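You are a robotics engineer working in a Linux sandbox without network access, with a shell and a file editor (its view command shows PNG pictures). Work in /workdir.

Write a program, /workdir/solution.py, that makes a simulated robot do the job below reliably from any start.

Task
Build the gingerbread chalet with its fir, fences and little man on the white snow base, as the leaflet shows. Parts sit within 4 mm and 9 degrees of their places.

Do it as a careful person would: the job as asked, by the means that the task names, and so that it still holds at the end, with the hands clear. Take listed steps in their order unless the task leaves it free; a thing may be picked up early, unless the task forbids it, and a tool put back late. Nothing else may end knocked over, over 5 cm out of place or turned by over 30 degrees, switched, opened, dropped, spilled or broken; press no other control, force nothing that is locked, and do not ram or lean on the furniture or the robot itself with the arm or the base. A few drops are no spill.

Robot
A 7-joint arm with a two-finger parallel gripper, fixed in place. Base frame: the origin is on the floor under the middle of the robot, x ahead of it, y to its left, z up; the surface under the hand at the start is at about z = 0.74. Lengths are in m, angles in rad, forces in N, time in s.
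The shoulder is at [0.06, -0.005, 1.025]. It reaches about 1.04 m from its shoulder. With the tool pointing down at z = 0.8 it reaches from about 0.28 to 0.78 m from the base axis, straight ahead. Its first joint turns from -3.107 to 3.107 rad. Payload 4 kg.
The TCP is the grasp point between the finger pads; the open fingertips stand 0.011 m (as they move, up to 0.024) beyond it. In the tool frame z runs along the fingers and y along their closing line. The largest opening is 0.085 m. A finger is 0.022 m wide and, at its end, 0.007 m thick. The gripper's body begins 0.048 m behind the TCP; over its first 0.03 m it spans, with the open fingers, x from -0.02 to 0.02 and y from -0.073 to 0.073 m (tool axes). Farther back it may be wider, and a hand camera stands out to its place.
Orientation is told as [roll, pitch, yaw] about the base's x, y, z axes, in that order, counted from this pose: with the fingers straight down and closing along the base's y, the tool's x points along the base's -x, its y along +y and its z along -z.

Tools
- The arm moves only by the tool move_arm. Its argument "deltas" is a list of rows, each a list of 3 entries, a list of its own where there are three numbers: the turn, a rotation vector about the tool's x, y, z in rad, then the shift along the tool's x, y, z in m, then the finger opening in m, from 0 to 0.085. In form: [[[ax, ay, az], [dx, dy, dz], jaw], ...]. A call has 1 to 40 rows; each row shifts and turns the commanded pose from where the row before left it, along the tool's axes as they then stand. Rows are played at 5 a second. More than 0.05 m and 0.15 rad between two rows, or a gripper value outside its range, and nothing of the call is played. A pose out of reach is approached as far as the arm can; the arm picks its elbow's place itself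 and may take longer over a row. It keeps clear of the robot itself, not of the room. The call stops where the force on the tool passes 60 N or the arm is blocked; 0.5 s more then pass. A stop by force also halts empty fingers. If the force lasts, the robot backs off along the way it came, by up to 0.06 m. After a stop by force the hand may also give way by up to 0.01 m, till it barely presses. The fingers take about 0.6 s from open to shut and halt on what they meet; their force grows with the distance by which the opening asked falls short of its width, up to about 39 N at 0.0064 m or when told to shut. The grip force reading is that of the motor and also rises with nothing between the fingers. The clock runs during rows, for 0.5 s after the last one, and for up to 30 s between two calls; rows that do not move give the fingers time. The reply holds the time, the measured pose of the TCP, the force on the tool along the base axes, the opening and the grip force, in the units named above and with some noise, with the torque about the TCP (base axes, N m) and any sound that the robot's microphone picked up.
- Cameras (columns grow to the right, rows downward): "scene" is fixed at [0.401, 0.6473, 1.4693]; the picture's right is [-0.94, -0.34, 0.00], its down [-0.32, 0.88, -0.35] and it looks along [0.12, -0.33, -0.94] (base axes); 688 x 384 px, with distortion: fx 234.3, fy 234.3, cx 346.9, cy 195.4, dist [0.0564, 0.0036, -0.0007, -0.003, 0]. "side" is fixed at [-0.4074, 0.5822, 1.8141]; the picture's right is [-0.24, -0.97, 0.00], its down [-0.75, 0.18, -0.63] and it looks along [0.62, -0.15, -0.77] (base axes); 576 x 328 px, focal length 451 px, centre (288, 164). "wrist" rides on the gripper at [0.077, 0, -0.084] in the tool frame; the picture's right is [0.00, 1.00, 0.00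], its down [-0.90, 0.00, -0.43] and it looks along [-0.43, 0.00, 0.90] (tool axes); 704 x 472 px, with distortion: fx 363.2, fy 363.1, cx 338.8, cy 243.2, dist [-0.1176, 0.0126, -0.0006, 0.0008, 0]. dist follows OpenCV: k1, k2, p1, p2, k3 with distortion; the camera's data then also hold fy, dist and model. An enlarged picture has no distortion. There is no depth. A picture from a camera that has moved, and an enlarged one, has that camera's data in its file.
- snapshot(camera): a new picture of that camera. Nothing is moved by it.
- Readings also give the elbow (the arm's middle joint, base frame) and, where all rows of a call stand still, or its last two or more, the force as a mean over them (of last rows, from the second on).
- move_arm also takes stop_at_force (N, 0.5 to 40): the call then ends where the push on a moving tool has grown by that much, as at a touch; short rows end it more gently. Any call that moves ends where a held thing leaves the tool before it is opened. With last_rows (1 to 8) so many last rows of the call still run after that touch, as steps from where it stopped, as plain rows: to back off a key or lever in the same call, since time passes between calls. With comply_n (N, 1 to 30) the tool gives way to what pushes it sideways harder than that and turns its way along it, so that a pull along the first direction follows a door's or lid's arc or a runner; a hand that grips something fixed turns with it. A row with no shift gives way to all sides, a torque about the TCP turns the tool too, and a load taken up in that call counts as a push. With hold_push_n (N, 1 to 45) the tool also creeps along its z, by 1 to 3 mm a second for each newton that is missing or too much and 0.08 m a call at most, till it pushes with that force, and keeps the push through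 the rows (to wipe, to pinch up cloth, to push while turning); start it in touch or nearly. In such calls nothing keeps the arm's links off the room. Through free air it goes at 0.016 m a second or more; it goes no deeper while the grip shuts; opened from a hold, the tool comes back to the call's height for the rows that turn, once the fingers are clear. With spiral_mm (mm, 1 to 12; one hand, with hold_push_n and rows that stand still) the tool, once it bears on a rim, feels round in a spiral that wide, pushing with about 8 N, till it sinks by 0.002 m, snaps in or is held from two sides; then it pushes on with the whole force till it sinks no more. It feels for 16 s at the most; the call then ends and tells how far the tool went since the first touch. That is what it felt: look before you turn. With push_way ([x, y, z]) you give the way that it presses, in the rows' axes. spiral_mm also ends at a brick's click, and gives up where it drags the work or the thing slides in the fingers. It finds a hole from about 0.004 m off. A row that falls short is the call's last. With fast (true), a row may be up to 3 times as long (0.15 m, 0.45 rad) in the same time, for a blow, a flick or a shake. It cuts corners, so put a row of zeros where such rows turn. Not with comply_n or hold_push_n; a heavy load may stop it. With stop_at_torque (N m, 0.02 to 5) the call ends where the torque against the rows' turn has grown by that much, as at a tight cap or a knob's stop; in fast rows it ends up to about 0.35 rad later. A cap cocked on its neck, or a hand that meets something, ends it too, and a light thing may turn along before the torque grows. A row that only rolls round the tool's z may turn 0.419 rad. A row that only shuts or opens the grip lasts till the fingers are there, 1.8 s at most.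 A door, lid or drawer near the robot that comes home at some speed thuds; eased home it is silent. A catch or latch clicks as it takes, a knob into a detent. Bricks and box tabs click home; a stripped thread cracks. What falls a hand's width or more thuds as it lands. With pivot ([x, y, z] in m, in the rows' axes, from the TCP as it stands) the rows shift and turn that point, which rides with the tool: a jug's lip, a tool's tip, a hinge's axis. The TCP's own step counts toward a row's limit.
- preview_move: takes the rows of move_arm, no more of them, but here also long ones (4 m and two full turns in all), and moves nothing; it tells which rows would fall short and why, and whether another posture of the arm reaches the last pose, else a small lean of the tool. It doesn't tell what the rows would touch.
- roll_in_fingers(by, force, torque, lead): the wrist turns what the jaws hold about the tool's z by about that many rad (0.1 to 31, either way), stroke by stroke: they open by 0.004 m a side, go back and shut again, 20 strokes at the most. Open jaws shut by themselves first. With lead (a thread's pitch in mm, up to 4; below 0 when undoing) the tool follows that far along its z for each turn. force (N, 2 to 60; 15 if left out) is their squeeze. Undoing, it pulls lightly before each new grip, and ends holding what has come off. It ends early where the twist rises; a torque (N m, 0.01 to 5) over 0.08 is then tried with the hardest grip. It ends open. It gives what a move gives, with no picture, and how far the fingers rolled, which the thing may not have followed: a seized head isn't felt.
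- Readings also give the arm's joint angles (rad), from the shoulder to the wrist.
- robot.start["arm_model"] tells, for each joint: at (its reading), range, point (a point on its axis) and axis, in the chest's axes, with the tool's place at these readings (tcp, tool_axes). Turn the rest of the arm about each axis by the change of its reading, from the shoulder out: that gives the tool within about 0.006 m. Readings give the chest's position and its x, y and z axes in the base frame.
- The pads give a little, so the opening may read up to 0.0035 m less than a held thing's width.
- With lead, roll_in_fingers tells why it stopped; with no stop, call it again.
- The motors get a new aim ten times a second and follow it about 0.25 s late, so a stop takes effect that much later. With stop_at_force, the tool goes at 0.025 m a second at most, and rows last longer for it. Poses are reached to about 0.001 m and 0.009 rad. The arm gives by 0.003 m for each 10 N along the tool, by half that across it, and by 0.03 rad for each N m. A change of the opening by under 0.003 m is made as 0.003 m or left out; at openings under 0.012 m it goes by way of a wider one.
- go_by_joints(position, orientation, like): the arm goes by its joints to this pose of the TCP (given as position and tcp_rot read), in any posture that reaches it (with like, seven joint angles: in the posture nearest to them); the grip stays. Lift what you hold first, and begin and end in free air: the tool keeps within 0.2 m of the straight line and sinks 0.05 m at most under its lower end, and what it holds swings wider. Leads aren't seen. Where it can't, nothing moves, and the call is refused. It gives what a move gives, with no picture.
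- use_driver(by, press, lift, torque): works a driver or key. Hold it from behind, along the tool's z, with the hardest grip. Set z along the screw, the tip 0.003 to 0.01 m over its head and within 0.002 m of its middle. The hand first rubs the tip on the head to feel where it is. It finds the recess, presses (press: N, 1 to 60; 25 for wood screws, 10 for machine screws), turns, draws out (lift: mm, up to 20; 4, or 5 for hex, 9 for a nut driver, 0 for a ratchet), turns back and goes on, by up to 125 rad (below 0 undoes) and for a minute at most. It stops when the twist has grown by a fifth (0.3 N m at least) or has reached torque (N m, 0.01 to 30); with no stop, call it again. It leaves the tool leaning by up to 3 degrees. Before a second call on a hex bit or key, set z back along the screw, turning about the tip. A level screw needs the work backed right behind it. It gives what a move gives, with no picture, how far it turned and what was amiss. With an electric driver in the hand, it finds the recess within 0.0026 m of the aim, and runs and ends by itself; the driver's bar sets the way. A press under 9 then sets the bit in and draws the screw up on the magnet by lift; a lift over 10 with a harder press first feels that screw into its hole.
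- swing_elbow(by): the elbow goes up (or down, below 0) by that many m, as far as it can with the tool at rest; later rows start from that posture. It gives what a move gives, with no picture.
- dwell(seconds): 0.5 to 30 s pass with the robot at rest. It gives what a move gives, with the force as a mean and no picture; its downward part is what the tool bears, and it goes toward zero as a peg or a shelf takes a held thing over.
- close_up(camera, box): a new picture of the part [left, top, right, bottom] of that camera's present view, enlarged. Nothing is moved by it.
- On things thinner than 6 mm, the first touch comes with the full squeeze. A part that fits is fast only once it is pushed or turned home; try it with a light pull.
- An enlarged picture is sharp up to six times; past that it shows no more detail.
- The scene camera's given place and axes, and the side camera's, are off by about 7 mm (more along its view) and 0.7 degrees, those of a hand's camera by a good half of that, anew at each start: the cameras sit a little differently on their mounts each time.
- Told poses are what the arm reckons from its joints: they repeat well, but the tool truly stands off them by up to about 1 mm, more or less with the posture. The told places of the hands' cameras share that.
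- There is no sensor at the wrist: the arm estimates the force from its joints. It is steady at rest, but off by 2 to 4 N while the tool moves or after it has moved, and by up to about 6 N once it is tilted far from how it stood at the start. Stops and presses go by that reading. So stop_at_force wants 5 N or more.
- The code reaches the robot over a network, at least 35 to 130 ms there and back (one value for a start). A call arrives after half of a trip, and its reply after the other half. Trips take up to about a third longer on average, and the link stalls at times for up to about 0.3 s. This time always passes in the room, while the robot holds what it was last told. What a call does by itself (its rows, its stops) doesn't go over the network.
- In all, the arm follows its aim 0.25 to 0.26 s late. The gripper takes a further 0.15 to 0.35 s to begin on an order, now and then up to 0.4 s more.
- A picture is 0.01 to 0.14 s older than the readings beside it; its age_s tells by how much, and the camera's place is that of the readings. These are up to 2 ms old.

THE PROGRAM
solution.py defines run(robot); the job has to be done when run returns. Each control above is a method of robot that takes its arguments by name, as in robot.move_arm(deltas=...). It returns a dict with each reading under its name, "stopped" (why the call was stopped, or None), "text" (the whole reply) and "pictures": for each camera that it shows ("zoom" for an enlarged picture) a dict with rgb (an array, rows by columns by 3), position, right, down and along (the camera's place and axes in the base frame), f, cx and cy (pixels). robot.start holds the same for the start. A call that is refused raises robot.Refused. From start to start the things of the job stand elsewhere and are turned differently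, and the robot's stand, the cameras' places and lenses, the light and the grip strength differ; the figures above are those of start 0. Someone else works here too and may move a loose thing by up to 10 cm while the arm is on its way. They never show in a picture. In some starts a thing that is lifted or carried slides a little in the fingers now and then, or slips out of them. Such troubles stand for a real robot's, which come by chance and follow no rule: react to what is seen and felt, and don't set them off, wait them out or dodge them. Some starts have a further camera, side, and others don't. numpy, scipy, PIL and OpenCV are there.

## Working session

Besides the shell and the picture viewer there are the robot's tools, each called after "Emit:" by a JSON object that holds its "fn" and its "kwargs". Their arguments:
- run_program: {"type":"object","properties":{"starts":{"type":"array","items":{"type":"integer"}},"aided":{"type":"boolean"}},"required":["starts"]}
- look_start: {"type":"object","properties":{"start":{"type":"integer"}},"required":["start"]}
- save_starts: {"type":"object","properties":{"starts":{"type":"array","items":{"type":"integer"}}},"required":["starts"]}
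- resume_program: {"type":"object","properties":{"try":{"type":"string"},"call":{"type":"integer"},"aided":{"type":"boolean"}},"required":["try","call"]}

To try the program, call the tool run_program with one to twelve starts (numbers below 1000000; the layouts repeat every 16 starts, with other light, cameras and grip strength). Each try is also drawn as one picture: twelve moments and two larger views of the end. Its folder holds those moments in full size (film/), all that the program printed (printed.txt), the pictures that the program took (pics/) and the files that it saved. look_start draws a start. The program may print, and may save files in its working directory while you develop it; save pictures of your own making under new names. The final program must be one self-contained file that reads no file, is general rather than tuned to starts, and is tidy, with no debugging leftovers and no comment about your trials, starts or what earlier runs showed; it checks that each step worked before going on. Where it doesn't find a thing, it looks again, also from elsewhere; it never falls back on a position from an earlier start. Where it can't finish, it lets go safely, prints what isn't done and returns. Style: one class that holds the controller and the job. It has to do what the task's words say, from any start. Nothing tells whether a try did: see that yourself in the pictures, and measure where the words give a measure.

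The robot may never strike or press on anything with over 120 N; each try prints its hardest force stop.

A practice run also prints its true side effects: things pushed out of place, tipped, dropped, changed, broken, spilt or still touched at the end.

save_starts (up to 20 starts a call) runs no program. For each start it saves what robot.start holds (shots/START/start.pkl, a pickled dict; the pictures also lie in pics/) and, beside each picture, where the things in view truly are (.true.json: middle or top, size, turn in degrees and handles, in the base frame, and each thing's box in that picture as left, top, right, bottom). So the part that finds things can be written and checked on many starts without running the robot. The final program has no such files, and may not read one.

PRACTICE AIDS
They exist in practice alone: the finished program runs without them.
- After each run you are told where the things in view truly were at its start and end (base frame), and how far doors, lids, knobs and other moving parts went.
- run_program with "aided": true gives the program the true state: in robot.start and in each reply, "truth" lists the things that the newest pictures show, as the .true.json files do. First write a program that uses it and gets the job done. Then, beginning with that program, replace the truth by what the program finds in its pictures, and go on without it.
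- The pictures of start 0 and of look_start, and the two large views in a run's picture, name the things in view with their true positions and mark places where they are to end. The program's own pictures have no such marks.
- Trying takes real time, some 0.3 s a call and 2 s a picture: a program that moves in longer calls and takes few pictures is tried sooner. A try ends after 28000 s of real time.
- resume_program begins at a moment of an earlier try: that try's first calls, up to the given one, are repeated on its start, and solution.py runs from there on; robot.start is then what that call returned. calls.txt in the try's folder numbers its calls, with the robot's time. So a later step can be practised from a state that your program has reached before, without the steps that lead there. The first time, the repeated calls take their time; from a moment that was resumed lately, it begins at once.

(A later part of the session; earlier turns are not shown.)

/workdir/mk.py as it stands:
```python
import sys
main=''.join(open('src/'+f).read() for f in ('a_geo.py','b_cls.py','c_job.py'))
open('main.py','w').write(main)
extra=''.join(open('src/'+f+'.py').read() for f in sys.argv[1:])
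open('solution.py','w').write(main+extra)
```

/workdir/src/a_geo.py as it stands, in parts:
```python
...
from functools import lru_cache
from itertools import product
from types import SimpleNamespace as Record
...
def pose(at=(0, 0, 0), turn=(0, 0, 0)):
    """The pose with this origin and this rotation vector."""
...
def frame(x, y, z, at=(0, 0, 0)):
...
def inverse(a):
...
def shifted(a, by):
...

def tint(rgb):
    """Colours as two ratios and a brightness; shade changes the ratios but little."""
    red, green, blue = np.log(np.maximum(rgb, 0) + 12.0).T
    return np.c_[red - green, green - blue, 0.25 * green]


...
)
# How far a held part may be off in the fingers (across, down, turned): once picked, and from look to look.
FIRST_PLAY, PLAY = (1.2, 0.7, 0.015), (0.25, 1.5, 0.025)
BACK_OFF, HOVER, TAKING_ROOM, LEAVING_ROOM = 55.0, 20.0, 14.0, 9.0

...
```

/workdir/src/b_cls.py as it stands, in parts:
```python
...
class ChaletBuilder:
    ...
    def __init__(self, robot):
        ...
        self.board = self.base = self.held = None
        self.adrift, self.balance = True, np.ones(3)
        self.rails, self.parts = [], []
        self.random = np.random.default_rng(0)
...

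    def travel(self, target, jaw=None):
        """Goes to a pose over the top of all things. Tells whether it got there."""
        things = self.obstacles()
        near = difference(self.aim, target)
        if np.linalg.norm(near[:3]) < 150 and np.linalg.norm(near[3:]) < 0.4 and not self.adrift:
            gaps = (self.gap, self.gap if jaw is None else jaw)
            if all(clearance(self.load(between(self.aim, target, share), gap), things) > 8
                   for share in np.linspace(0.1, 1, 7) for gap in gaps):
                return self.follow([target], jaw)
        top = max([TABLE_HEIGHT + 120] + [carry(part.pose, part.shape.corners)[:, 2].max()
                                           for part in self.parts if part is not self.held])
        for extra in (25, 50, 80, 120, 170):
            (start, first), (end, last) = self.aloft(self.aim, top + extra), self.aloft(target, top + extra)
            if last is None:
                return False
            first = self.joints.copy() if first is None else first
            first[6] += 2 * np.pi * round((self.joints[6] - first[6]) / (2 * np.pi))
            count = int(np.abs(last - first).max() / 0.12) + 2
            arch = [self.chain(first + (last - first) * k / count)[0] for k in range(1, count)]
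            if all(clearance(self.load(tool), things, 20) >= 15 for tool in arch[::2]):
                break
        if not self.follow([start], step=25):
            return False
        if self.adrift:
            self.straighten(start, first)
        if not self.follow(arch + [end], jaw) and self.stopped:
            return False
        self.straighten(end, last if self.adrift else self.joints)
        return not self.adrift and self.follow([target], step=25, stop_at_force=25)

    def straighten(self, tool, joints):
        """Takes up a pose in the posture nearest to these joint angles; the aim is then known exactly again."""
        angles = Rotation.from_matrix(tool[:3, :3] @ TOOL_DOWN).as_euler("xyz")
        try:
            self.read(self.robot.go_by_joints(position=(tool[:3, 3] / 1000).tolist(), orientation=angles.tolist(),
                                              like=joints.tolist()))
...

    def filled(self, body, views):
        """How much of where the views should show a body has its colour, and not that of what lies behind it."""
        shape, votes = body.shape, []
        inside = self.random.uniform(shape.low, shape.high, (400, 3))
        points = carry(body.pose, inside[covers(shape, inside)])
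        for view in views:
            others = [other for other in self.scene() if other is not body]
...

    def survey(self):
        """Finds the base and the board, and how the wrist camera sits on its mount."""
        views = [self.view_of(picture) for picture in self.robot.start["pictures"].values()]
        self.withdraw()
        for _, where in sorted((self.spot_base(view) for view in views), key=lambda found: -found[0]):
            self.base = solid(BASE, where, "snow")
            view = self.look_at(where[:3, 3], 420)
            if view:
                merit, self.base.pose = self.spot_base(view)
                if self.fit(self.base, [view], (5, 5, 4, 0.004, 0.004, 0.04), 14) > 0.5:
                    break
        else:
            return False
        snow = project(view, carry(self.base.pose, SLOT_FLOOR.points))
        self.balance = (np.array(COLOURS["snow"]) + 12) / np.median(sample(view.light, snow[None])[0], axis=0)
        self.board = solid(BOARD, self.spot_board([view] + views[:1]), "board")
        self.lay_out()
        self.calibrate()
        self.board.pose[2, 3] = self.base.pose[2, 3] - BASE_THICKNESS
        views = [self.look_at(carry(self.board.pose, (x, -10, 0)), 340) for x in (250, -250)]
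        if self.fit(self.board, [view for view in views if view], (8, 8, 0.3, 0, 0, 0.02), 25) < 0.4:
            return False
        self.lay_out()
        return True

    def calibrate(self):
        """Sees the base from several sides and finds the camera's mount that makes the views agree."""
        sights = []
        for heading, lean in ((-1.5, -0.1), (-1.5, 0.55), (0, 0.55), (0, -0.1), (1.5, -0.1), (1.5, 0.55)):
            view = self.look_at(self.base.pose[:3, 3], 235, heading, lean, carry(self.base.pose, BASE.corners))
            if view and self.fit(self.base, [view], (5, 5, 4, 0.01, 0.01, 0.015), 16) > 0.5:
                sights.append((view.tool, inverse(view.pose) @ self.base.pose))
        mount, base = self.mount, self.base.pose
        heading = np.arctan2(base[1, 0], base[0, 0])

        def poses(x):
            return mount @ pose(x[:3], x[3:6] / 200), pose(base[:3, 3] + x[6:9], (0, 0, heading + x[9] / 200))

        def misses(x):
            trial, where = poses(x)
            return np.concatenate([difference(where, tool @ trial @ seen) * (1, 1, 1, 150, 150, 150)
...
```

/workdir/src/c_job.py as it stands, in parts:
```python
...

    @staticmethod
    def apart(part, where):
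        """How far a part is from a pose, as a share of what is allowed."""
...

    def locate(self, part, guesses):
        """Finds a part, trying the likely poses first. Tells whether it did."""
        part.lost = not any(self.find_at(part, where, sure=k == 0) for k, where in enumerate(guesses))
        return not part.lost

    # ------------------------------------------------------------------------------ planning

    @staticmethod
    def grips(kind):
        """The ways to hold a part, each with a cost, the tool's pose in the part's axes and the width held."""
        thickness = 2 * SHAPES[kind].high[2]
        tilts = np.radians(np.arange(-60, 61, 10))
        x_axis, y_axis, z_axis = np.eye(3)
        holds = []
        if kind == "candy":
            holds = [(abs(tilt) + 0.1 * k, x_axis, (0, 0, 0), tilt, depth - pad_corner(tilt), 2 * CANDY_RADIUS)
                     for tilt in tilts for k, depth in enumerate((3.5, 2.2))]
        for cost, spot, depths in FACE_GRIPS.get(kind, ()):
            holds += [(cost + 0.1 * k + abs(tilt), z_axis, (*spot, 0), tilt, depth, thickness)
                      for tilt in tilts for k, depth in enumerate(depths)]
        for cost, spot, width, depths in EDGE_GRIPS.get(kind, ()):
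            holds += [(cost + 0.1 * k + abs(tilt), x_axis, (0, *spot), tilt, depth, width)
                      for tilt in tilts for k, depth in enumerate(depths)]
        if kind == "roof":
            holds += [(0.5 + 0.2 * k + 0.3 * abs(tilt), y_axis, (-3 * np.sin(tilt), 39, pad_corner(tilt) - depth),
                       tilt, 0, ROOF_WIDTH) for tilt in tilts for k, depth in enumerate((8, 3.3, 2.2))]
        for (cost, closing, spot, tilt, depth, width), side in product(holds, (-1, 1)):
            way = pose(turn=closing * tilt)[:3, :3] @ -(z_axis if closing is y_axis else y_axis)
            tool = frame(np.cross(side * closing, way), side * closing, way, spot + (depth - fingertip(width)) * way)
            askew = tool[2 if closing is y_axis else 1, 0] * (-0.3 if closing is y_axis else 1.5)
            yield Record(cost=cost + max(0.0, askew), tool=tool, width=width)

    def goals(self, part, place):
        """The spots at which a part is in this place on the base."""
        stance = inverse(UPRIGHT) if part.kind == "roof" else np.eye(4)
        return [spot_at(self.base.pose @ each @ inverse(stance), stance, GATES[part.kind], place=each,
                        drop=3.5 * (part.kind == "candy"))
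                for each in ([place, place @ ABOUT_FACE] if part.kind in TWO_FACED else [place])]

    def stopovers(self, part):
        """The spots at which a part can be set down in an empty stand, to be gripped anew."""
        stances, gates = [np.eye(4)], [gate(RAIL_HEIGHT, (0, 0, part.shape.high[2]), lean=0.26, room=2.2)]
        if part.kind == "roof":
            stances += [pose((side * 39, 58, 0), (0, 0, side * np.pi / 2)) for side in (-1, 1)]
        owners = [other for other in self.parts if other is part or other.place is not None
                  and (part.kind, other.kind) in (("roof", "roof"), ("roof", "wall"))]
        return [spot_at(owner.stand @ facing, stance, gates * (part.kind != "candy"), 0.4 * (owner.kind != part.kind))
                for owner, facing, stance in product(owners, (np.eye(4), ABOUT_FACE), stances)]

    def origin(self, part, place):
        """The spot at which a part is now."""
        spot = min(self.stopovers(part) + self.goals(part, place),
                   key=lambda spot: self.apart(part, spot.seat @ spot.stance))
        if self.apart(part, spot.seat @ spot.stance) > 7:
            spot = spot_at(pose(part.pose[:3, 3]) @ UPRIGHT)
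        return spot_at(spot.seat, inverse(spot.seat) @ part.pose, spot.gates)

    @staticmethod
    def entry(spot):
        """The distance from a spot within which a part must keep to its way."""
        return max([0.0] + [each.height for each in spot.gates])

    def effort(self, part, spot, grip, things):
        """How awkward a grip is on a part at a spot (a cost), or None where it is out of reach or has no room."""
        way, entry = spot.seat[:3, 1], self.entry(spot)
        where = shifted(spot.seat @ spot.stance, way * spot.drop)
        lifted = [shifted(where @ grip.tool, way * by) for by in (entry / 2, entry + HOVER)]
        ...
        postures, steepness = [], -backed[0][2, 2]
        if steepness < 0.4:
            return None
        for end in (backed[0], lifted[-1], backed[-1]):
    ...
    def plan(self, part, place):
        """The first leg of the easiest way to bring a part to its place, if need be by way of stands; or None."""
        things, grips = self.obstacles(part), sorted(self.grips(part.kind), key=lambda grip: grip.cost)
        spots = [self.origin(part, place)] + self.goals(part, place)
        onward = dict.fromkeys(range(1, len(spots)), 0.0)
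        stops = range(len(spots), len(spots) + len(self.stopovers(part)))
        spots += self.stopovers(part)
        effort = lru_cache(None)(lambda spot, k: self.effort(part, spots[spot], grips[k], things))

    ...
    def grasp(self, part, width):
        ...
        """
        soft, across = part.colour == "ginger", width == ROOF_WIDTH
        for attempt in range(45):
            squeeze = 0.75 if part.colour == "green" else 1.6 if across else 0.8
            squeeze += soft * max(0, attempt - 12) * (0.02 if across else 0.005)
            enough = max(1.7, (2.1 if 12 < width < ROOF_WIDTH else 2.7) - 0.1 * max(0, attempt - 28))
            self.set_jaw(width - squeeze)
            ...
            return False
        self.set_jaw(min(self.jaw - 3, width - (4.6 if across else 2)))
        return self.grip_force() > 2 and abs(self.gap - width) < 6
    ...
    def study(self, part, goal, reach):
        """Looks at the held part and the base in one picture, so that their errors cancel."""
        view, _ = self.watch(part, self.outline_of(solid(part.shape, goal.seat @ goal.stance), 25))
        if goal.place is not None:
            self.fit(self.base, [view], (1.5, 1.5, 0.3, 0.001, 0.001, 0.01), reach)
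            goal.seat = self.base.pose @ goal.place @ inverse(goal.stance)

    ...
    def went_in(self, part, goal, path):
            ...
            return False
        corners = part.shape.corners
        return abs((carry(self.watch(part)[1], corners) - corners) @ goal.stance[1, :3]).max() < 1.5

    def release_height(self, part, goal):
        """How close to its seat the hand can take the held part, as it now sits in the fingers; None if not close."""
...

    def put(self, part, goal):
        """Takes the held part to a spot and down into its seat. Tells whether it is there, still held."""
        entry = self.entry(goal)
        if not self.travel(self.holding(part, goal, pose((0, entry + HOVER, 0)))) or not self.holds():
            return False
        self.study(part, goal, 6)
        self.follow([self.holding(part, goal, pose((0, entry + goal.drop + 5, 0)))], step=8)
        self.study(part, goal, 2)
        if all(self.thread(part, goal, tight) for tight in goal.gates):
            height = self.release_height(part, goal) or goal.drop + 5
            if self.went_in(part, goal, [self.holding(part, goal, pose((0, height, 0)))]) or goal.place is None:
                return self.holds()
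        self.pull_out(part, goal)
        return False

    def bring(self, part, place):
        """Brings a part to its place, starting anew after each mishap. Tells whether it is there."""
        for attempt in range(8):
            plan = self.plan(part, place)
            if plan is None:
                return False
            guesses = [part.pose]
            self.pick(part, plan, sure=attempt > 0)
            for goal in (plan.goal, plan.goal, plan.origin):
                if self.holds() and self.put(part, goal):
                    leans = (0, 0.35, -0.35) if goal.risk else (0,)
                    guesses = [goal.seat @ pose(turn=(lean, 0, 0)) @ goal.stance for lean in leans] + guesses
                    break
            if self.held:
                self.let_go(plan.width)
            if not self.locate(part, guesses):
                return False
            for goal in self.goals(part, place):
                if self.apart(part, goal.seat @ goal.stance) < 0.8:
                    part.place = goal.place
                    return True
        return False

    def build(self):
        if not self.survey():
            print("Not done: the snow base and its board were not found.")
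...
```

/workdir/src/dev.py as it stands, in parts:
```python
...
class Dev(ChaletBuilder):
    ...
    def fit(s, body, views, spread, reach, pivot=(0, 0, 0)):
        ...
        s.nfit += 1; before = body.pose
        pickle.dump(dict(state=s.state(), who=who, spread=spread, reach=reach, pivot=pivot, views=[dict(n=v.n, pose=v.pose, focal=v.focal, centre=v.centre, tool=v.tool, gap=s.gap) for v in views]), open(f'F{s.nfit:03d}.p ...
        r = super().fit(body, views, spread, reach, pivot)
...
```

```bash
cd /workdir; cp -r src src_bak8; grep -h " base " runs/030_start*/log.txt | awk '{split($5,a,"/"); print a[1]}' | sort | head -8 | tr '\n' ' '; python3 - <<'E'
p='src/a_geo.py'; s=open(p).read()
s=s.replace('''# How far a held part may be off''','''# Grips by the side edges of a part that lies flat: the spot (y) and the width there.
FLAT_GRIPS = dict(gable=(87, 73.0), wall=(31, 68), door=(29, 28), lower_fir=(37.5, 50.0), upper_fir=(37.5, 50.0),
                  fence=(22, 56), man=(43, 47.5))
# Free spots on the board where such a part can be laid down turned.
CLEARINGS = ((-250, -118), (245, -105))
# How far a held part may be off''')
s=s.replace('''def tint(rgb):
    """Colours as two ratios and a brightness; shade changes the ratios but little."""
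    red, green, blue = np.log(np.maximum(rgb, 0) + 12.0).T
''','''def tint(rgb):
    """Colours as two ratios and a brightness; shade changes the ratios but little."""
    red, green, blue = np.log(np.maximum(rgb, 0) + 12.0).reshape(-1, 3).T
''')
open(p,'w').write(s)

p='src/b_cls.py'; s=open(p).read()
old=s[s.index('    def travel(self'):s.index('    def straighten(self')]
new='''    def travel(self, target, jaw=None):
        """Goes to a pose: straight if it is near and the way is free, else from above. Tells whether it got there."""
        near, things = difference(self.aim, target), self.obstacles()
        if np.linalg.norm(near[:3]) < 150 and np.linalg.norm(near[3:]) < 0.4 and not self.adrift:
            gaps = (self.gap, self.gap if jaw is None else jaw)
            if all(clearance(self.load(between(self.aim, target, share), gap), things) > 8
                   for share in np.linspace(0.1, 1, 7) for gap in gaps):
                return self.follow([target], jaw)
        return self.cross(target, jaw) and self.follow([target], step=25, stop_at_force=25)

    def cross(self, target, jaw=None):
        """Goes over the top of all things to a pose above the target. Tells whether it got there."""
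        things = self.obstacles()
        top = max([TABLE_HEIGHT + 120] + [carry(part.pose, part.shape.corners)[:, 2].max()
                                           for part in self.parts if part is not self.held])
        for extra in (25, 50, 80, 120, 170):
            (start, first), (end, last) = self.aloft(self.aim, top + extra), self.aloft(target, top + extra)
            if last is None:
                return False
            first = self.joints.copy() if first is None else first
            first[6] += 2 * np.pi * round((self.joints[6] - first[6]) / (2 * np.pi))
            count = int(np.abs(last - first).max() / 0.12) + 2
            arch = [self.chain(first + (last - first) * k / count)[0] for k in range(1, count)]
            if all(clearance(self.load(tool), things, 20) >= 15 for tool in arch[::2]):
                break
        if not self.follow([start], step=25):
            return False
        if self.adrift:
            self.straighten(start, first)
        if not self.follow(arch + [end], jaw) and self.stopped:
            return False
        self.straighten(end, last if self.adrift else self.joints)
        return not self.adrift

'''
s=s.replace(old,new)
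s=s.replace('''        self.adrift, self.balance = True, np.ones(3)
''','''        self.adrift, self.base_moved, self.balance = True, False, np.ones(3)
''')
s=s.replace('''    def filled(self, body, views):
        """How much of where the views should show a body has its colour, and not that of what lies behind it."""
        shape, votes = body.shape, []
        inside = self.random.uniform(shape.low, shape.high, (400, 3))
        points = carry(body.pose, inside[covers(shape, inside)])
''','''    def scatter(self, shape, count):
        """Points at random within a shape."""
        points = self.random.uniform(shape.low, shape.high, (4 * count, 3))
        return points[covers(shape, points)][:count]

    def filled(self, body, views):
        """How much of where the views should show a body has its colour, and not that of what lies behind it."""
        points, votes = carry(body.pose, self.scatter(body.shape, 300)), []
''')
s=s.replace('''    @staticmethod
    def from_above(''','''    def likeness(self, body, view):
        """A coarse chart of where a view shows a body's colour and nothing known has it, and the points it shows."""
        pixels = np.dstack(np.meshgrid(*(np.arange(0, size, CHART_STEP) for size in view.size)))
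        local = np.c_[((pixels - view.centre) / view.focal).reshape(-1, 2), np.ones(pixels[..., 0].size)]
        eye, rays = view.pose[:3, 3], unit(local @ view.pose[:3, :3].T)
        others = [other for other in self.obstacles(body) if other.shape is not SLOT_FLOOR] + view.hand
        which, far = first_hits(others, eye, rays)
        seen = tint(view.light[::CHART_STEP, ::CHART_STEP] * self.balance - 12)
        own = tint([RED, WHITE] if body.colour == "candy" else COLOURS[body.colour])
        unlike, chart = np.linalg.norm(seen[:, None] - own, axis=2).min(1), np.zeros(len(rays), np.float32)
        for k, other in enumerate(others):
            here = which == k
            if other.colour and here.any():
                usual = np.median(seen[here], axis=0) if here.mean() > 0.1 else tint(COLOURS[other.colour])
                strange = np.minimum(np.linalg.norm(seen[here] - usual, axis=1), 0.4)
                chart[here] = np.clip((strange - unlike[here]) / 0.2, -1, 1)
        points = eye + rays * np.minimum(far, 3000)[:, None]
        return chart.reshape(pixels.shape[:2]), points.reshape(*pixels.shape[:2], 3)

    def likely_poses(self, body, views, seeds, spread):
        """Moves each seed pose till the body would cover what has its colour in the views. The best come first."""
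        shape, charts = body.shape, [self.likeness(body, view)[0] for view in views]
        points, size = self.scatter(shape, 120) - shape.middle, shape.high - shape.low
        seeds = np.array(seeds) @ pose(shape.middle)
        for scale in np.geomspace(1, 0.07, 36):
            steps = self.random.normal(size=(30, 6)) * (self.random.random((30, 6)) < 0.6) * spread * scale
            trials = seeds[:, None] @ np.array([np.eye(4)] + [pose(step[:3], step[3:]) for step in steps])
            turns, places = trials[..., :3, :3], trials[..., :3, 3]
            cloud, merit = points @ turns.swapaxes(-1, -2) + places[..., None, :], 0.0
            for view, chart in zip(views, charts):
                sight = np.einsum("...ji,...j->...i", turns, places - view.pose[:3, 3])
                area = abs(sight) @ (1 / size) / np.linalg.norm(sight, axis=-1) ** 3
                votes = sample(chart, project(view, cloud).reshape(-1, len(points), 2) / CHART_STEP)
                merit = merit + area * votes.mean(1).reshape(area.shape)
            seeds = trials[np.arange(len(seeds)), merit.argmax(1)]
        return seeds[np.argsort(-merit.max(1))] @ pose(-shape.middle)

    @staticmethod
    def from_above(''')
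old=s[s.index('    def survey(self'):s.index('    def calibrate(self')]
new='''    def survey(self):
        """Finds the base and the board, and how the wrist camera sits on its mount. Tells whether it did."""
        views = [self.view_of(picture) for picture in self.robot.start["pictures"].values()]
        spotted = sorted((self.spot_base(view) for view in views), key=lambda found: -found[0])
        points = [where[:3, 3] for _, where in spotted]
        points += [np.array([x, y, points[0][2]]) for x, y in arc(0, 0, 520, -50, 50, 3)]
        self.withdraw()
        for point in points:
            view = self.look_at(point, 420)
            if view:
                self.base = solid(BASE, self.spot_base(view)[1], "snow")
                if self.fit(self.base, [view], (5, 5, 4, 0.004, 0.004, 0.04), 14) > 0.5:
                    break
        else:
            return False
        snow = project(view, carry(self.base.pose, SLOT_FLOOR.points))
        self.balance = (np.array(COLOURS["snow"]) + 12) / np.median(sample(view.light, snow[None])[0], axis=0)
        views = [view, views[0]]
        self.board = solid(BOARD, self.spot_board(views), "board")
        self.lay_out()
        self.calibrate()
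        for heading, lean in ((0, 0), (1.4, 0.25), (-1.4, 0.25)):
            self.board.pose = self.spot_board(views)
            ends = [self.look_at(carry(self.board.pose, (x, -10, 0)), 340, heading, lean) for x in (250, -250)]
            ends = [view for view in ends if view]
            found = self.fit(self.board, ends, (8, 8, 0.3, 0, 0, 0.02), 25) > 0.4
            self.lay_out()
            if found:
                return True
            views += ends
        return False

    def find_base(self):
        """Finds the base after it has been moved. Tells whether it did."""
        before = self.base.pose
        seeds = [shifted(before, (x, y, 0)) for x, y in product((-60, 0, 60), repeat=2)]
        for heading, lean in ((0, 0), (1.4, 0.25), (-1.4, 0.25)):
            view = self.look_at(before[:3, 3], 400, heading, lean)
            if view:
                self.relocate(self.base, self.likely_poses(self.base, [view], seeds, (25, 25, 0, 0, 0, 0.15))[0])
                if self.fit(self.base, [view], (5, 5, 0.3, 0, 0, 0.04), 14) > 0.5:
                    self.base_moved = False
                    return True
                self.relocate(self.base, before)
        return False

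'''
s=s.replace(old,new)
open(p,'w').write(s)

p='src/a_geo.py'; s=open(p).read()
s=s.replace('''BACK_OFF, HOVER,''','''CHART_STEP = 4  # pixels
BACK_OFF, HOVER,''')
open(p,'w').write(s)

p='src/c_job.py'; s=open(p).read()
old=s[s.index('    def locate(self'):s.index('    def goals(self')]
new='''    def locate(self, part, guesses):
        """Finds a part, trying the likely poses first. Tells whether it did."""
        part.lost = not (any(self.find_at(part, where, sure=k == 0) for k, where in enumerate(guesses))
                         or any(self.find_near(part, point) for point in self.sightings(part)))
        return not part.lost

    def sightings(self, part):
        """Looks all over the board and round it, then again from elsewhere; gives points that have a part's colour."""
        part.lost, given = True, []
        for heading, lean in ((0, 0), (1.5, 0.3)):
            found = []
            for x in (-250, 0, 250):
                view = self.look_at(carry(self.board.pose, (x, -20, 0)), 380, heading, lean)
                if view:
                    chart, points = self.likeness(part, view)
                    chart = np.maximum(chart, 0)
                    merit = cv2.GaussianBlur(chart, (0, 0), 2.5) - cv2.GaussianBlur(chart, (0, 0), 12)
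                    peaks = (merit == cv2.dilate(merit, np.ones((15, 15)))) & (merit > 0.1)
                    peaks &= (abs(carry(inverse(self.board.pose), points)) < (520, 280, 200)).all(2)
                    found += zip(merit[peaks], points[peaks])
            for _, point in sorted(found, key=lambda each: -each[0])[:5]:
                if all(np.linalg.norm(point - other) > 40 for other in given):
                    given.append(point)
                    yield point

    def find_near(self, part, point):
        """Looks whether a part lies or stands about a point, turned in any way."""
        around = point + 90 * np.array(list(product((-1, 1), (-1, 1), (0, 0.5))))
        views = [self.look_at(point, 240, heading, 0.4, around) for heading in (-1.8, 0, 1.8)]
        views, middle = [view for view in views if view], part.shape.middle
        if len(views) < 2:
            return False
        stances = [UPRIGHT] if part.kind == "candy" else [np.eye(4), np.eye(4), UPRIGHT]
        seeds = [pose(point + 5 * UP, UP * heading) @ stance @ pose(-middle)
                 for heading, stance in zip(np.linspace(0, 2 * np.pi, 30, endpoint=False), cycle(stances))]
        rolling = part.kind != "candy"
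        poses = self.likely_poses(part, views, seeds, (14, 14, 10, 0.2, 0.2, 0.25 * rolling))[:6]
        tried = []
        for where, facing in product(poses, (np.eye(4), ABOUT_FACE)[:1 + (part.kind == "roof")]):
            part.pose = where @ facing
            support = self.fit(part, views, (3, 3, 3, 0.1, 0.1, 0.08 * rolling), 10, middle)
            tried.append((support + 0.04 * part.pose[2, 2], part.pose))
        support, where = max(tried, key=lambda each: each[0])
        return support > 0.35 and self.find_at(part, where)

    # ------------------------------------------------------------------------------ planning

    @staticmethod
    def lies_flat(part):
        return part.kind != "candy" and abs(part.pose[2, 2]) > 0.8

    def grips(self, part):
        """The ways to hold a part: a cost, the tool's pose in the part's axes, the width held, and whether it will do
        to put the part in its place."""
        kind, half, holds = part.kind, part.shape.high[2], []
        tilts = np.radians(np.arange(-60, 61, 10))
        x_axis, y_axis, z_axis = np.eye(3)
        if kind == "candy":
            holds = [(abs(tilt) + 0.1 * k, x_axis, (0, 0, 0), tilt, depth - pad_corner(tilt), 2 * CANDY_RADIUS)
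                     for tilt in tilts for k, depth in enumerate((3.5, 2.2))]
        for cost, spot, depths in FACE_GRIPS.get(kind, ()):
            holds += [(cost + 0.1 * k + abs(tilt), z_axis, (*spot, 0), tilt, depth, 2 * half)
                      for tilt in tilts for k, depth in enumerate(depths)]
        for cost, spot, width, depths in EDGE_GRIPS.get(kind, ()):
            holds += [(cost + 0.1 * k + abs(tilt), x_axis, (0, *spot), tilt, depth, width)
                      for tilt in tilts for k, depth in enumerate(depths)]
        if kind == "roof":
            holds += [(0.5 + 0.2 * k + 0.3 * abs(tilt), y_axis, (-3 * np.sin(tilt), 39, pad_corner(tilt) - depth),
                       tilt, 0, ROOF_WIDTH) for tilt in tilts for k, depth in enumerate((8, 3.3, 2.2))]
        exact = len(holds)
        if self.lies_flat(part) and kind != "roof":
            spot, width = FLAT_GRIPS[kind]
            holds += [(1 + 0.5 * k, x_axis, (0, spot - 11 * np.cos(tilt) * (tilt > 0), pad_corner(tilt) + over - half),
                       np.pi / 2 - tilt, 0, width) for tilt in tilts[tilts >= 0] for k, over in enumerate((1.9, 3.5))]
        for (k, (cost, closing, spot, tilt, depth, width)), side in product(enumerate(holds), (-1, 1)):
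            way = pose(turn=closing * tilt)[:3, :3] @ -(z_axis if closing is y_axis else y_axis)
            tool = frame(np.cross(side * closing, way), side * closing, way, spot + (depth - fingertip(width)) * way)
            askew = tool[2 if closing is y_axis else 1, 0] * (-0.3 if closing is y_axis else 1.5)
            yield Record(cost=cost + max(0.0, askew), tool=tool, width=width, exact=k < exact)
            if self.lies_flat(part) and part.pose[2, 2] < 0 and (closing is y_axis or k >= exact):
                yield Record(cost=cost, tool=ABOUT_FACE @ tool, width=width, exact=False)

'''
s=s.replace(old,new)
old=s[s.index('    def stopovers(self'):s.index('    @staticmethod\n    def entry(')]
new='''    def stopovers(self, part):
        """The spots at which a part can be set down, to be gripped anew: empty stands, and clearings if it lies."""
        half = part.shape.high[2]
        stances, gates = [np.eye(4)], [gate(RAIL_HEIGHT, (0, 0, half), lean=0.26, room=2.2)]
        if part.kind == "roof":
            stances += [pose((side * 39, 58, 0), (0, 0, side * np.pi / 2)) for side in (-1, 1)]
        owners = [other for other in self.parts if other is part or other.place is not None
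                  and (part.kind, other.kind) in (("roof", "roof"), ("roof", "wall"))]
        spots = [spot_at(owner.stand @ facing, stance, gates * (part.kind != "candy"), 0.4 * (owner.kind != part.kind))
                 for owner, facing, stance in product(owners, (np.eye(4), ABOUT_FACE), stances)]
        if self.lies_flat(part):
            facing = np.eye(4) if part.pose[2, 2] > 0 else ABOUT_FACE
            stance = inverse(UPRIGHT) @ pose(half * UP) @ facing @ pose(-part.shape.middle)
            headings = (0, np.pi) if part.kind == "roof" else (-np.pi / 2, np.pi / 2)
            spots += [spot_at(self.board.pose @ pose((x, y, 0), UP * heading) @ UPRIGHT, stance)
                      for (x, y), heading in product(CLEARINGS, headings)]
        return spots

    def origin(self, part, place):
        """The spot at which a part is now."""
        spot = min(self.stopovers(part) + self.goals(part, place),
                   key=lambda spot: self.apart(part, spot.seat @ spot.stance))
        if self.apart(part, spot.seat @ spot.stance) > 5:
            spot = spot_at(pose(part.pose[:3, 3]) @ UPRIGHT)
        return spot_at(spot.seat, inverse(spot.seat) @ part.pose, spot.gates)

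'''
s=s.replace(old,new)
s=s.replace('''        if steepness < 0.4:
            return None''','''        if steepness < 0.4 or spot.place is not None and not grip.exact:
            return None''')
s=s.replace("sorted(self.grips(part.kind), key","sorted(self.grips(part), key")
s=s.replace('''        soft, across = part.colour == "ginger", width == ROOF_WIDTH
        for attempt in range(45):
''','''        soft = part.colour == "ginger"
        across = soft and width > 60
        for attempt in range(0 if across and part.kind == "gable" else 45):
''')
s=s.replace('''(2.1 if 12 < width < ROOF_WIDTH else 2.7)''','''(2.7 if across or width < 12 else 2.1)''')
s=s.replace('''        self.set_jaw(min(self.jaw - 3, width''','''        self.set_jaw(min(self.jaw - 3, width''')
s=s.replace('''        """Looks at the held part and the base in one picture, so that their errors cancel."""
        view, _ = self.watch(part, self.outline_of(solid(part.shape, goal.seat @ goal.stance), 25))
        if goal.place is not None:
            self.fit(self.base, [view], (1.5, 1.5, 0.3, 0.001, 0.001, 0.01), reach)
''','''        """Looks at the held part and the base in one picture, so that their errors cancel."""
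        view, _ = self.watch(part, self.outline_of(solid(part.shape, goal.seat @ goal.stance), 25))
        if goal.place is not None:
            self.base_moved |= self.fit(self.base, [view], (1.5, 1.5, 0.3, 0.001, 0.001, 0.01), reach) < 0.45
''')
s=s.replace('''        corners = part.shape.corners
        return abs((carry(self.watch(part)[1], corners) - corners) @ goal.stance[1, :3]).max() < 1.5
''','''        corners = part.shape.corners
        pushed = abs((carry(self.watch(part)[1], corners) - corners) @ goal.stance[1, :3]).max()
        return pushed < (1.5 if goal.gates else 4.0)
''')
old=s[s.index('    def put(self'):]
new='''    def put(self, part, goal):
        """Takes the held part to a spot and down into its seat. Tells whether it is there, still held."""
        entry, on_base = self.entry(goal), goal.place is not None
        if on_base and self.base_moved or not self.cross(self.holding(part, goal, pose((0, entry + HOVER, 0)))):
            return False
        for height, step in ((entry + HOVER, 25), (entry + goal.drop + 5, 8)):
            if not self.holds():
                return False
            self.study(part, goal, 6)
            target = self.holding(part, goal, pose((0, height, 0)))
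            if on_base and self.base_moved or not self.follow([target], step=step, stop_at_force=25):
                return False
        self.study(part, goal, 2)
        if all(self.thread(part, goal, tight) for tight in goal.gates):
            height = self.release_height(part, goal) or goal.drop + 5
            if self.went_in(part, goal, [self.holding(part, goal, pose((0, height, 0)))]) or not on_base:
                return self.holds()
        self.pull_out(part, goal)
        return False

    def set_down(self, part, spot):
        """Lowers a part that goes into no seat onto the spot that it came from, so that it is not dropped."""
        if self.travel(self.holding(part, spot, pose((0, self.entry(spot) + HOVER, 0)))):
            self.follow([self.holding(part, spot, pose((0, self.entry(spot), 0)))], step=3, stop_at_force=6)

    def seated(self, part, place):
        """The pose on the base in which a part is all the way down in this place, or None if it is not."""
        for goal in self.goals(part, place):
            where, middle = goal.seat @ goal.stance, part.shape.middle
            if self.apart(part, where) < 1 and (carry(part.pose, middle) - carry(where, middle))[2] < 1.9:
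                return goal.place
        return None

    def bring(self, part, place):
        """Brings a part to its place, starting anew after each mishap. Tells whether it is there."""
        for attempt in range(10):
            plan = self.plan(part, place)
            if plan is None:
                return False
            guesses = [part.pose]
            if self.pick(part, plan, sure=attempt > 0):
                guesses.append(plan.goal.seat @ plan.goal.stance)
            for goal in (plan.goal, plan.goal, plan.origin):
                if self.holds() and self.put(part, goal):
                    leans = (0, 0.35, -0.35) if goal.risk else (0,)
                    guesses = [goal.seat @ pose(turn=(lean, 0, 0)) @ goal.stance for lean in leans] + guesses[:1]
                    break
            else:
                if self.holds():
                    self.set_down(part, plan.origin)
            if self.held:
                self.let_go(plan.width)
            if self.base_moved and not self.find_base() or not self.locate(part, guesses):
                return False
            part.place = self.seated(part, place)
            if part.place is not None:
                return True
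        return False

    def build(self):
        if not self.survey():
            print("Not done: the snow base and its board were not found.")
            return
        for kind, _, _, places in STEPS:
            parts = [part for part in self.parts if part.kind == kind]
            for part, place in zip(parts, self.best_order(parts, places)):
                if not self.bring(part, place):
                    print("Not done:", part.kind)
        self.withdraw()


def run(robot):
    ChaletBuilder(robot).build()
'''
s=s.replace(old,new)
open(p,'w').write(s)
p='src/a_geo.py'; s=open(p).read()
s=s.replace('from itertools import product','from itertools import cycle, product')
open(p,'w').write(s)
E
python3 mk.py dev
cat > t26.py <<'E'
# planning for lying parts
from tplan import *
rng=np.random.default_rng(1)
for s in map(int,sys.argv[1:]):
    c=setup(s); res=[]; t=time.time()
    for kind,_,_,places in STEPS:
        parts=[p for p in c.parts if p.kind==kind]
        for k,(part,place) in enumerate(zip(parts,places)):
            o=''
            for trial in range(4 if k==0 or kind=='roof' else 0):
                while True:
                    x,y=rng.uniform(-300,300),rng.uniform(-120,120); onb=abs(carry(inverse(c.base.pose),carry(c.board.pose,(x,y,0)))[:2]/(120,90)).max()<1
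                    st=UPRIGHT if kind=='candy' else ABOUT_FACE if kind=='roof' and trial%2 else np.eye(4)
                    part.pose=c.board.pose@pose((x,y,26*onb+(6.5 if kind=='candy' else part.shape.high[2])+.1),(0,0,rng.uniform(0,6.28)))@st@pose(-part.shape.middle)
                    if clearance([part],c.obstacles(part),1)>0.05: break
                n=0
                for _ in range(4):
                    p=c.plan(part,place)
                    if not p: n='X' if n==0 else 'Y'; break
                    part.pose=p.goal.seat@p.goal.stance; n+=1
                    if p.goal.place is not None: break
                o+=str(n)
            if o: res.append(kind[:3]+':'+o)
            part.pose=c.base.pose@place; part.place=place
    print(s,*res,round(time.time()-t))
E
export OMP_NUM_THREADS=1; (python3 t26.py 0 2 &  python3 t26.py 3 7; wait)
```

```text
-0.53][11 -1.00][-1 -2.71][7 -2.87][-1 -4.21][7 0.66][1 0.72 0.73 3 gab:X222 wal:XXX2 doo:1111 roo:3333 roo:1313 can:1111 low:XXXX upp:XXXX fen:33X2 man:3XXX 231
7 gab:XXX2 wal:XXXX doo:312X roo:132X roo:1X1X can:1XX1 low:XX2X upp:3XX3 fen:XXX3 man:32XX 275
Still running in the background as job /tmp/bash_jobs.1000/02309fdfb178 (pid 9088).
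```

```bash
cat /tmp/bash_jobs.1000/02309fdfb178/stdout | tail -3; cd /workdir; grep -hE "^ *[0-9]+ fit[0-9]+ L\[[0-9]+\] base " runs/030_start*/log.txt | grep -oE "base [0-9.]+/[0-9]+" | sort | head -8 | tr '\n' ' '
```

```text
7 gab:XXX2 wal:XXXX doo:312X roo:132X roo:1X1X can:1XX1 low:XX2X upp:3XX3 fen:XXX3 man:32XX 275
0 gab:X22X wal:XXXX doo:3X22 roo:131X roo:1X1X can:XX12 low:XXXX upp:33XX fen:X3XX man:XX2X 309
2 gab:XXXX wal:XXXX doo:2221 roo:XX3X roo:1X1X can:1X11 low:XXX3 upp:3XX2 fen:333X man:3X32 295
base 0.72/147 base 0.73/144 base 0.73/94 base 0.77/100 base 0.77/150 base 0.77/840 base 0.77/87 base 0.77/99 
```

```bash
cd /workdir; python3 - <<'E'
p='src/c_job.py'; s=open(p).read()
s=s.replace('''                  and (part.kind, other.kind) in (("roof", "roof"), ("roof", "wall"))]
        spots = [spot_at(owner.stand @ facing, stance, gates * (part.kind != "candy"), 0.4 * (owner.kind != part.kind))
                 for owner, facing, stance in product(owners, (np.eye(4), ABOUT_FACE), stances)]
''','''                  and (other.kind in ("roof", "wall") if part.kind == "roof" else other.shape.high[2] == half)]
        spots = [spot_at(owner.stand @ facing, stance, gates * (part.kind != "candy"), 0.4 * (owner.shape.high[2] > half))
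                 for owner, facing, stance in product(owners, (np.eye(4), ABOUT_FACE), stances)]
''')
open(p,'w').write(s)
E
python3 mk.py dev
cat > t27.py <<'E'
from tplan import *
s=int(sys.argv[1]); c=setup(s)
for kind,_,_,places in STEPS:
    parts=[p for p in c.parts if p.kind==kind]
    for k,(part,place) in enumerate(zip(parts,places)):
        if k==0 and kind!='candy':
            part.pose=c.board.pose@pose((245,-105,part.shape.high[2]))@pose(-part.shape.middle)
            things=c.obstacles(part); G=[g for g in c.grips(part) if not g.exact or kind=='roof' and g.width>70]
            tl=lambda g:int(round(np.degrees(np.arccos(min(1,abs(g.tool[2,2]))))/10))
            out=[]
            for sp in c.stopovers(part):
                ok=sorted({f"{tl(g)}{'ul'[int(g.tool[1,0]>0)]}" for g in G if c.effort(part,sp,g,things) is not None})
                if ok or not sp.gates: out.append(('S' if sp.gates else 'C')+str(np.round(carry(inverse(c.board.pose),sp.seat[:3,3])[:2]).astype(int).tolist()).replace(' ','')+''.join(ok))
            print(kind,*out[-9:])
        part.pose=c.base.pose@place; part.place=place
E
export OMP_NUM_THREADS=1; python3 t27.py 7 > a1.txt & python3 t27.py 3 > a2.txt; wait; cat a1.txt a2.txt | cut -c1-330
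```

```text
gable S[-200,40]6u C[-250,-118] C[-250,-118]0l0u1l1u2l2u3l3u4l4u C[245,-105]0l0u C[245,-105]
wall C[-250,-118] C[-250,-118]3l3u4l4u5l5u C[245,-105]0l0u1l1u2l2u C[245,-105]0l0u1l1u2l2u
door S[300,70]5l5u6l6u C[-250,-118]0l0u1l1u2l2u3l3u4l4u5l C[-250,-118]0l0u1l1u2l2u3l3u4l4u5l5u C[245,-105]0l0u1l1u2l2u C[245,-105]0l0u1l1u2l2u
roof S[-200,-15]5u6u S[-200,-70]4u5u6u S[-200,-70]4u5u6u S[-320,20]6u S[-320,20]6u C[-250,-118]0u1u2u3u4u C[-250,-118]0u1u2u3u4u C[245,-105]0u1u C[245,-105]0u1u
lower_fir S[300,70]4l4u5l5u6l6u S[-320,20]6u S[185,40]5l5u6l6u C[-250,-118]0l0u1l1u2l2u3l3u4l4u5l C[-250,-118]0l0u2l2u3l3u4l4u5l5u C[245,-105]0l0u1l1u2l2u C[245,-105]0l0u1l1u2l2u
upper_fir S[300,70]4l4u5l5u6l6u S[-320,20]6u S[185,40]5l5u6l6u S[185,95]5l6l6u C[-250,-118]0l0u1l1u2l2u3l3u4l4u5l C[-250,-118]4l4u5l5u C[245,-105]0l0u1l1u2l2u C[245,-105]0l0u1l1u2l2u3l3u
fence S[300,70]5l5u6l6u S[-320,20]6u S[185,40]5l5u6l6u S[185,95]5l6l S[300,-40]5l5u6l6u C[-250,-118]0l0u1l1u2l2u3l3u4l4u5l C[-250,-118]0l0u3l3u4l4u5l5u C[245,-105]0l0u1l1u2l2u C[245,-105]0l0u1l1u2l2u
man S[185,95]3l4l4u5l5u6l6u S[300,-40]3l3u4l4u5l5u6l6u S[300,15]3l3u4l4u5l5u6l6u S[185,-45]3l3u4l4u5l5u6l6u S[185,-45]6l6u C[-250,-118]1l1u2l2u3l3u4l4u C[-250,-118]0l0u1l1u2l2u3l3u4l4u5l5u C[245,-105]0l0u1l1u2l2u C[245,-105]0l0u1l1u2l2u3l3u4l4u5l5u
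gable S[-200,40]3u4l4u5l5u6l6u C[-250,-118] C[-250,-118]0l0u1l1u2l2u3l3u4l4u C[245,-105]0l0u C[245,-105]
wall S[-200,-15]6l6u C[-250,-118] C[-250,-118]3l3u4l4u5l5u C[245,-105]0l0u1l1u2l2u C[245,-105]0l0u1l1u2l2u
door S[300,70]5l5u6l6u C[-250,-118]0l0u1l1u2l2u3l3u4l4u5l5u6u C[-250,-118]0l0u1l1u2l2u3l3u4l4u5l5u C[245,-105]0l0u1l1u2l2u3l3u4l4u C[245,-105]0l0u1l1u2l2u
roof S[-200,-15]3u4u5u6u S[-200,-70]4u5u6u S[-200,-70]4u5u6u S[-320,20]3u4u5u6u S[-320,20]3u4u5u6u C[-250,-118]0u1u2u3u4u C[-250,-118]0u1u2u3u4u C[245,-105]0u1u C[245,-105]0u1u
lower_fir S[300,70]4l4u5l5u6l6u S[-320,20]3l4l4u5l5u6l6u S[-320,80]3l4l4u5l5u6l6u C[-250,-118]0l0u1l1u2l2u3l3u4l4u5l5u6u C[-250,-118]0l0u2l2u3l3u4l4u5l5u C[245,-105]0l0u1l1u2l2u C[245,-105]0l0u1l1u2l2u
upper_fir S[300,70]4l4u5l5u6l6u S[-320,20]3l4l4u5l5u6l6u S[-320,80]3l4l4u5l5u6l6u C[-250,-118]0l0u1l1u2l2u3l3u4l4u5l5u6u C[-250,-118]4l4u5l5u C[245,-105]0l0u1l1u2l2u3l3u C[245,-105]0l0u1l1u2l2u3l3u
fence S[300,70]5l5u6l6u S[-320,20]5l5u6l6u S[-320,80]5l5u6l6u S[300,-40]5l5u6l6u C[-250,-118]0l0u1l1u2l2u3l3u4l4u5l5u6u C[-250,-118]0l0u3l3u4l4u5l5u C[245,-105]0l0u1l1u2l2u3l3u4l4u C[245,-105]0l0u1l1u2l2u
man S[-320,20]3l3u4l4u5l5u6l6u S[-320,80]3l3u4l4u5l5u6l6u S[300,-40]3l3u4l4u5l5u6l6u S[300,15]3l3u4l4u5l5u6l6u S[185,-45]3u4l4u5l5u6l6u C[-250,-118]1l1u2l2u3l3u4l4u C[-250,-118]0l0u1l1u2l2u3l3u4l4u5l5u C[245,-105]0l0u1l1u2l2u3l3u4l4u C[245,-105]0l0u1l1u2l2u3l3u4u
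```

```bash
cd /workdir; python3 - <<'E'
p='src/c_job.py'; s=open(p).read()
old=s[s.index('    def stopovers(self'):s.index('    def origin(self')]
new='''    def stands(self, part):
        """The spots at which a part can be set down in an empty stand."""
        gates = [gate(RAIL_HEIGHT, (0, 0, part.shape.high[2]), lean=0.26, room=2.2)] * (part.kind != "candy")
        owners = [other for other in self.parts if other is part or other.place is not None
                  and (part.kind, other.kind) in (("roof", "roof"), ("roof", "wall"))]
        return [spot_at(owner.stand @ facing, stance, gates, 0.4 * (owner.kind != part.kind))
                for owner, facing, stance in product(owners, (np.eye(4), ABOUT_FACE), self.stances(part))]

    @staticmethod
    def stances(part):
        """The ways in which a part can stand: on its foot, and a roof also on its ends."""
        return [np.eye(4)] + [pose((side * 39, 58, 0), (0, 0, side * np.pi / 2))
                              for side in (-1, 1) if part.kind == "roof"]

    def clearings(self, part):
        """The free spots on the board and the base at which a part that lies flat can be stood up or laid turned."""
        facing = np.eye(4) if part.pose[2, 2] > 0 else ABOUT_FACE
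        flat = inverse(UPRIGHT) @ pose(part.shape.high[2] * UP) @ facing @ pose(-part.shape.middle)
        places = [self.board.pose @ pose((x, -112, 0)) for x in (-320, -200, 240)] + [self.base.pose @ pose((70, -12, 0))]
        spots = [spot_at(where @ pose(turn=UP * heading) @ UPRIGHT, stance, risk=1.0) for where, heading, stance
                 in product(places, np.radians(np.arange(0, 360, 45)), [flat] + self.stances(part)[-1:])]
        return [spot for spot in spots if clearance([solid(part.shape, shifted(spot.seat @ spot.stance, 5 * UP))],
                                                    self.obstacles(part)) > 4]

'''
s=s.replace(old,new)
s=s.replace("spot = min(self.stopovers(part) + self.goals(part, place),","spot = min(self.stands(part) + self.goals(part, place),")
s=s.replace('''        stops = range(len(spots), len(spots) + len(self.stopovers(part)))
        spots += self.stopovers(part)
''','''        spots += self.stands(part) + (self.clearings(part) if self.lies_flat(part) else [])
        stops = range(len(onward) + 1, len(spots))
''')
s=s.replace("if need be by way of stands; or None","if need be by way of other spots")
open(p,'w').write(s)
p='src/a_geo.py'; s=open(p).read()
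s=s.replace('''# Free spots on the board where such a part can be laid down turned.
CLEARINGS = ((-250, -118), (245, -105))
''','')
open(p,'w').write(s)
s=open('t26.py').read()
s=s.replace('''                n=0
                for _ in range(4):
                    p=c.plan(part,place)
                    if not p: n='X' if n==0 else 'Y'; break
                    part.pose=p.goal.seat@p.goal.stance; n+=1
                    if p.goal.place is not None: break
''','''                org=c.origin(part,place); th=c.obstacles(part)
                if all(c.effort(part,org,g,th) is None for g in c.grips(part)): n='-'
                else:
                    p=c.plan(part,place); n='X' if not p else 'G' if p.goal.place is not None else 'S' if p.goal.gates else 'L' if abs((p.goal.seat@p.goal.stance)[2,2])>.9 else 'U'
''').replace("range(4 if","range(5 if")
open('t26.py','w').write(s)
E
python3 mk.py dev; export OMP_NUM_THREADS=1; (timeout 560 python3 t26.py 3 &  timeout 560 python3 t26.py 7; wait)
```

```text
(no output)
```

```bash
cd /workdir; export OMP_NUM_THREADS=1; cat > t28.py <<'E'
from tplan import *
import cProfile,pstats
c=setup(7); part=c.parts[4]
for p,pl in zip(c.parts[:4],[q for s in STEPS for q in s[3]]): p.place=pl; p.pose=c.base.pose@pl
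part.pose=c.board.pose@pose((245,-105,part.shape.high[2]))@pose(-part.shape.middle)
print(len(c.clearings(part)),len(list(c.grips(part))))
cProfile.run('r=c.plan(part,STEPS[2][3][0])','prof'); print(r and r.cost)
pstats.Stats('prof').sort_stats('cumtime').print_stats(9)
E
timeout 300 python3 t28.py | cut -c1-140 | grep -v "^$"
```

```text
60 184
6.25318693400203
Thu Dec 31 14:55:52 2026    prof
         15112729 function calls (15092354 primitive calls) in 22.044 seconds
   Ordered by: cumulative time
   List reduced from 177 to 9 due to restriction <9>
   ncalls  tottime  percall  cumtime  percall filename:lineno(function)
        1    0.000    0.000   22.044   22.044 {built-in method builtins.exec}
        1    0.000    0.000   22.044   22.044 <string>:1(<module>)
        1    0.000    0.000   22.044   22.044 /workdir/main.py:1153(plan)
15025/134    0.004    0.000   21.893    0.163 {built-in method builtins.min}
       98    0.019    0.000   21.892    0.223 /workdir/main.py:1162(leg)
     2109    0.006    0.000   21.873    0.010 /workdir/main.py:1160(<lambda>)
     2109    0.076    0.000   21.867    0.010 /workdir/main.py:1126(effort)
      124    0.000    0.000   18.347    0.148 /workdir/main.py:1173(<genexpr>)
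     3671    0.937    0.000   15.457    0.004 /workdir/main.py:139(clearance)
```

```bash
cd /workdir; export OMP_NUM_THREADS=1; sed -i "s/if o: res.append(kind\[:3\]+':'+o)/if o: print(s,kind[:3]+':'+o,round(time.time()-t),flush=True)/" t26.py; cp main.py main_t.py; (timeout 1500 python3 t26.py 7 > a1.txt 2>&1 &) ; (timeout 1500 python3 t26.py 3 > a2.txt 2>&1 &)
cat > src/drop.py <<'E'


DROP = dict(gable=1, wall=1, door=1, roof=2, candy=1, lower_fir=1, upper_fir=1, fence=2, man=1)
class Drop(Dev):
    armed = False
    def put(s, part, goal):
        if DROP.get(part.kind, 0) > 0 and not getattr(part, 'dropped', False):
            DROP[part.kind] -= 1; part.dropped = True; s.armed = True
        return super().put(part, goal)
    def follow(s, path, jaw=None, step=35.0, rest=0, **o):
        if s.armed and len(path) > 1:
            s.armed = False; rng = np.random.default_rng(int(s.clock * 10)); n = int(rng.integers(0, len(path) * 2 // 3 + 1))
            if n: super().follow(path[:n], jaw, step)
            keep = s.jaw; s.log('DROP at', f1(s.tool[:3, 3], 0)); s.set_jaw(keep + 12); s.set_jaw(keep); path = path[n:]
        return super().follow(path, jaw, step, rest, **o)
    def likeness(s, body, view):
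        r = super().likeness(body, view)
        who = 'base' if body is s.base else [k for k, p in enumerate(s.parts) if p is body][0]; s.nfit += 1
        pickle.dump(dict(state=s.state(), who=who, views=[dict(n=v.n, pose=v.pose, focal=v.focal, centre=v.centre, tool=v.tool, gap=s.gap) for v in [view]]), open(f'F{s.nfit:03d}.pk', 'wb'))
        s.log(f'chart{s.nfit} L{view.n}'); return r
    def find_near(s, part, point):
        s.log(f'NEAR c{s.ncall}', part.kind, f1(point, 0)); r = super().find_near(part, point)
        s.log('NEAR ->', r, f1(carry(part.pose, part.shape.middle)), 'y', f1(part.pose[:3, 1], 2), 'z', f1(part.pose[:3, 2], 2)); return r
    def plan(s, part, place):
        t = time.time(); r = super().plan(part, place)
        if s.lies_flat(part) or r is None: s.log('PLAN', part.kind, r and f'{r.cost:.1f} to {f1(carry(inverse(s.board.pose), r.goal.seat[:3, 3]), 0)} up {(r.goal.seat @ r.goal.stance)[2, 1]:.1f}', f'{time.time() - t:.0f}s')
        return r
Dev = Drop
E
python3 mk.py dev drop; python3 -c "import solution"; sleep 420; cat a1.txt a2.txt
```

```text
7 gab:-UU-L 101
7 wal:UUULL 231
7 doo:LSS-- 302
7 roo:GLGUL 363
7 roo:GXGXG 415
7 can:-G--G 417
3 gab:-SSSS 112
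3 wal:UU-SS 172
3 doo:GG--G 175
3 roo:SSSSS 263
3 roo:GUGU- 285
3 can:-G--G 286
3 low:L--U- 411
```

```bash
cd /workdir; pkill -f t26.py; cat a1.txt a2.txt | tail -n +7 | tr '\n' ';'; python3 - <<'E'
p='src/c_job.py'; s=open(p).read()
s=s.replace('''            holds = [(abs(tilt) + 0.1 * k, x_axis, (0, 0, 0), tilt, depth - pad_corner(tilt), 2 * CANDY_RADIUS)
                     for tilt in tilts for k, depth in enumerate((3.5, 2.2))]
''','''            holds = [(abs(tilt) + 0.1 * k + abs(z) / 20, x_axis, (0, 0, z), tilt, depth - pad_corner(tilt), 2 * CANDY_RADIUS)
                     for tilt in tilts for k, depth in enumerate((3.5, 2.2)) for z in (0, -20, 20)]
''')
open(p,'w').write(s)
E
python3 mk.py dev drop; python3 -c "import solution"
```

```text
3 gab:-SSSS 112;3 wal:UU-SS 172;3 doo:GG--G 175;3 roo:SSSSS 263;3 roo:GUGU- 285;3 can:-G--G 286;3 low:L--U- 411;
```

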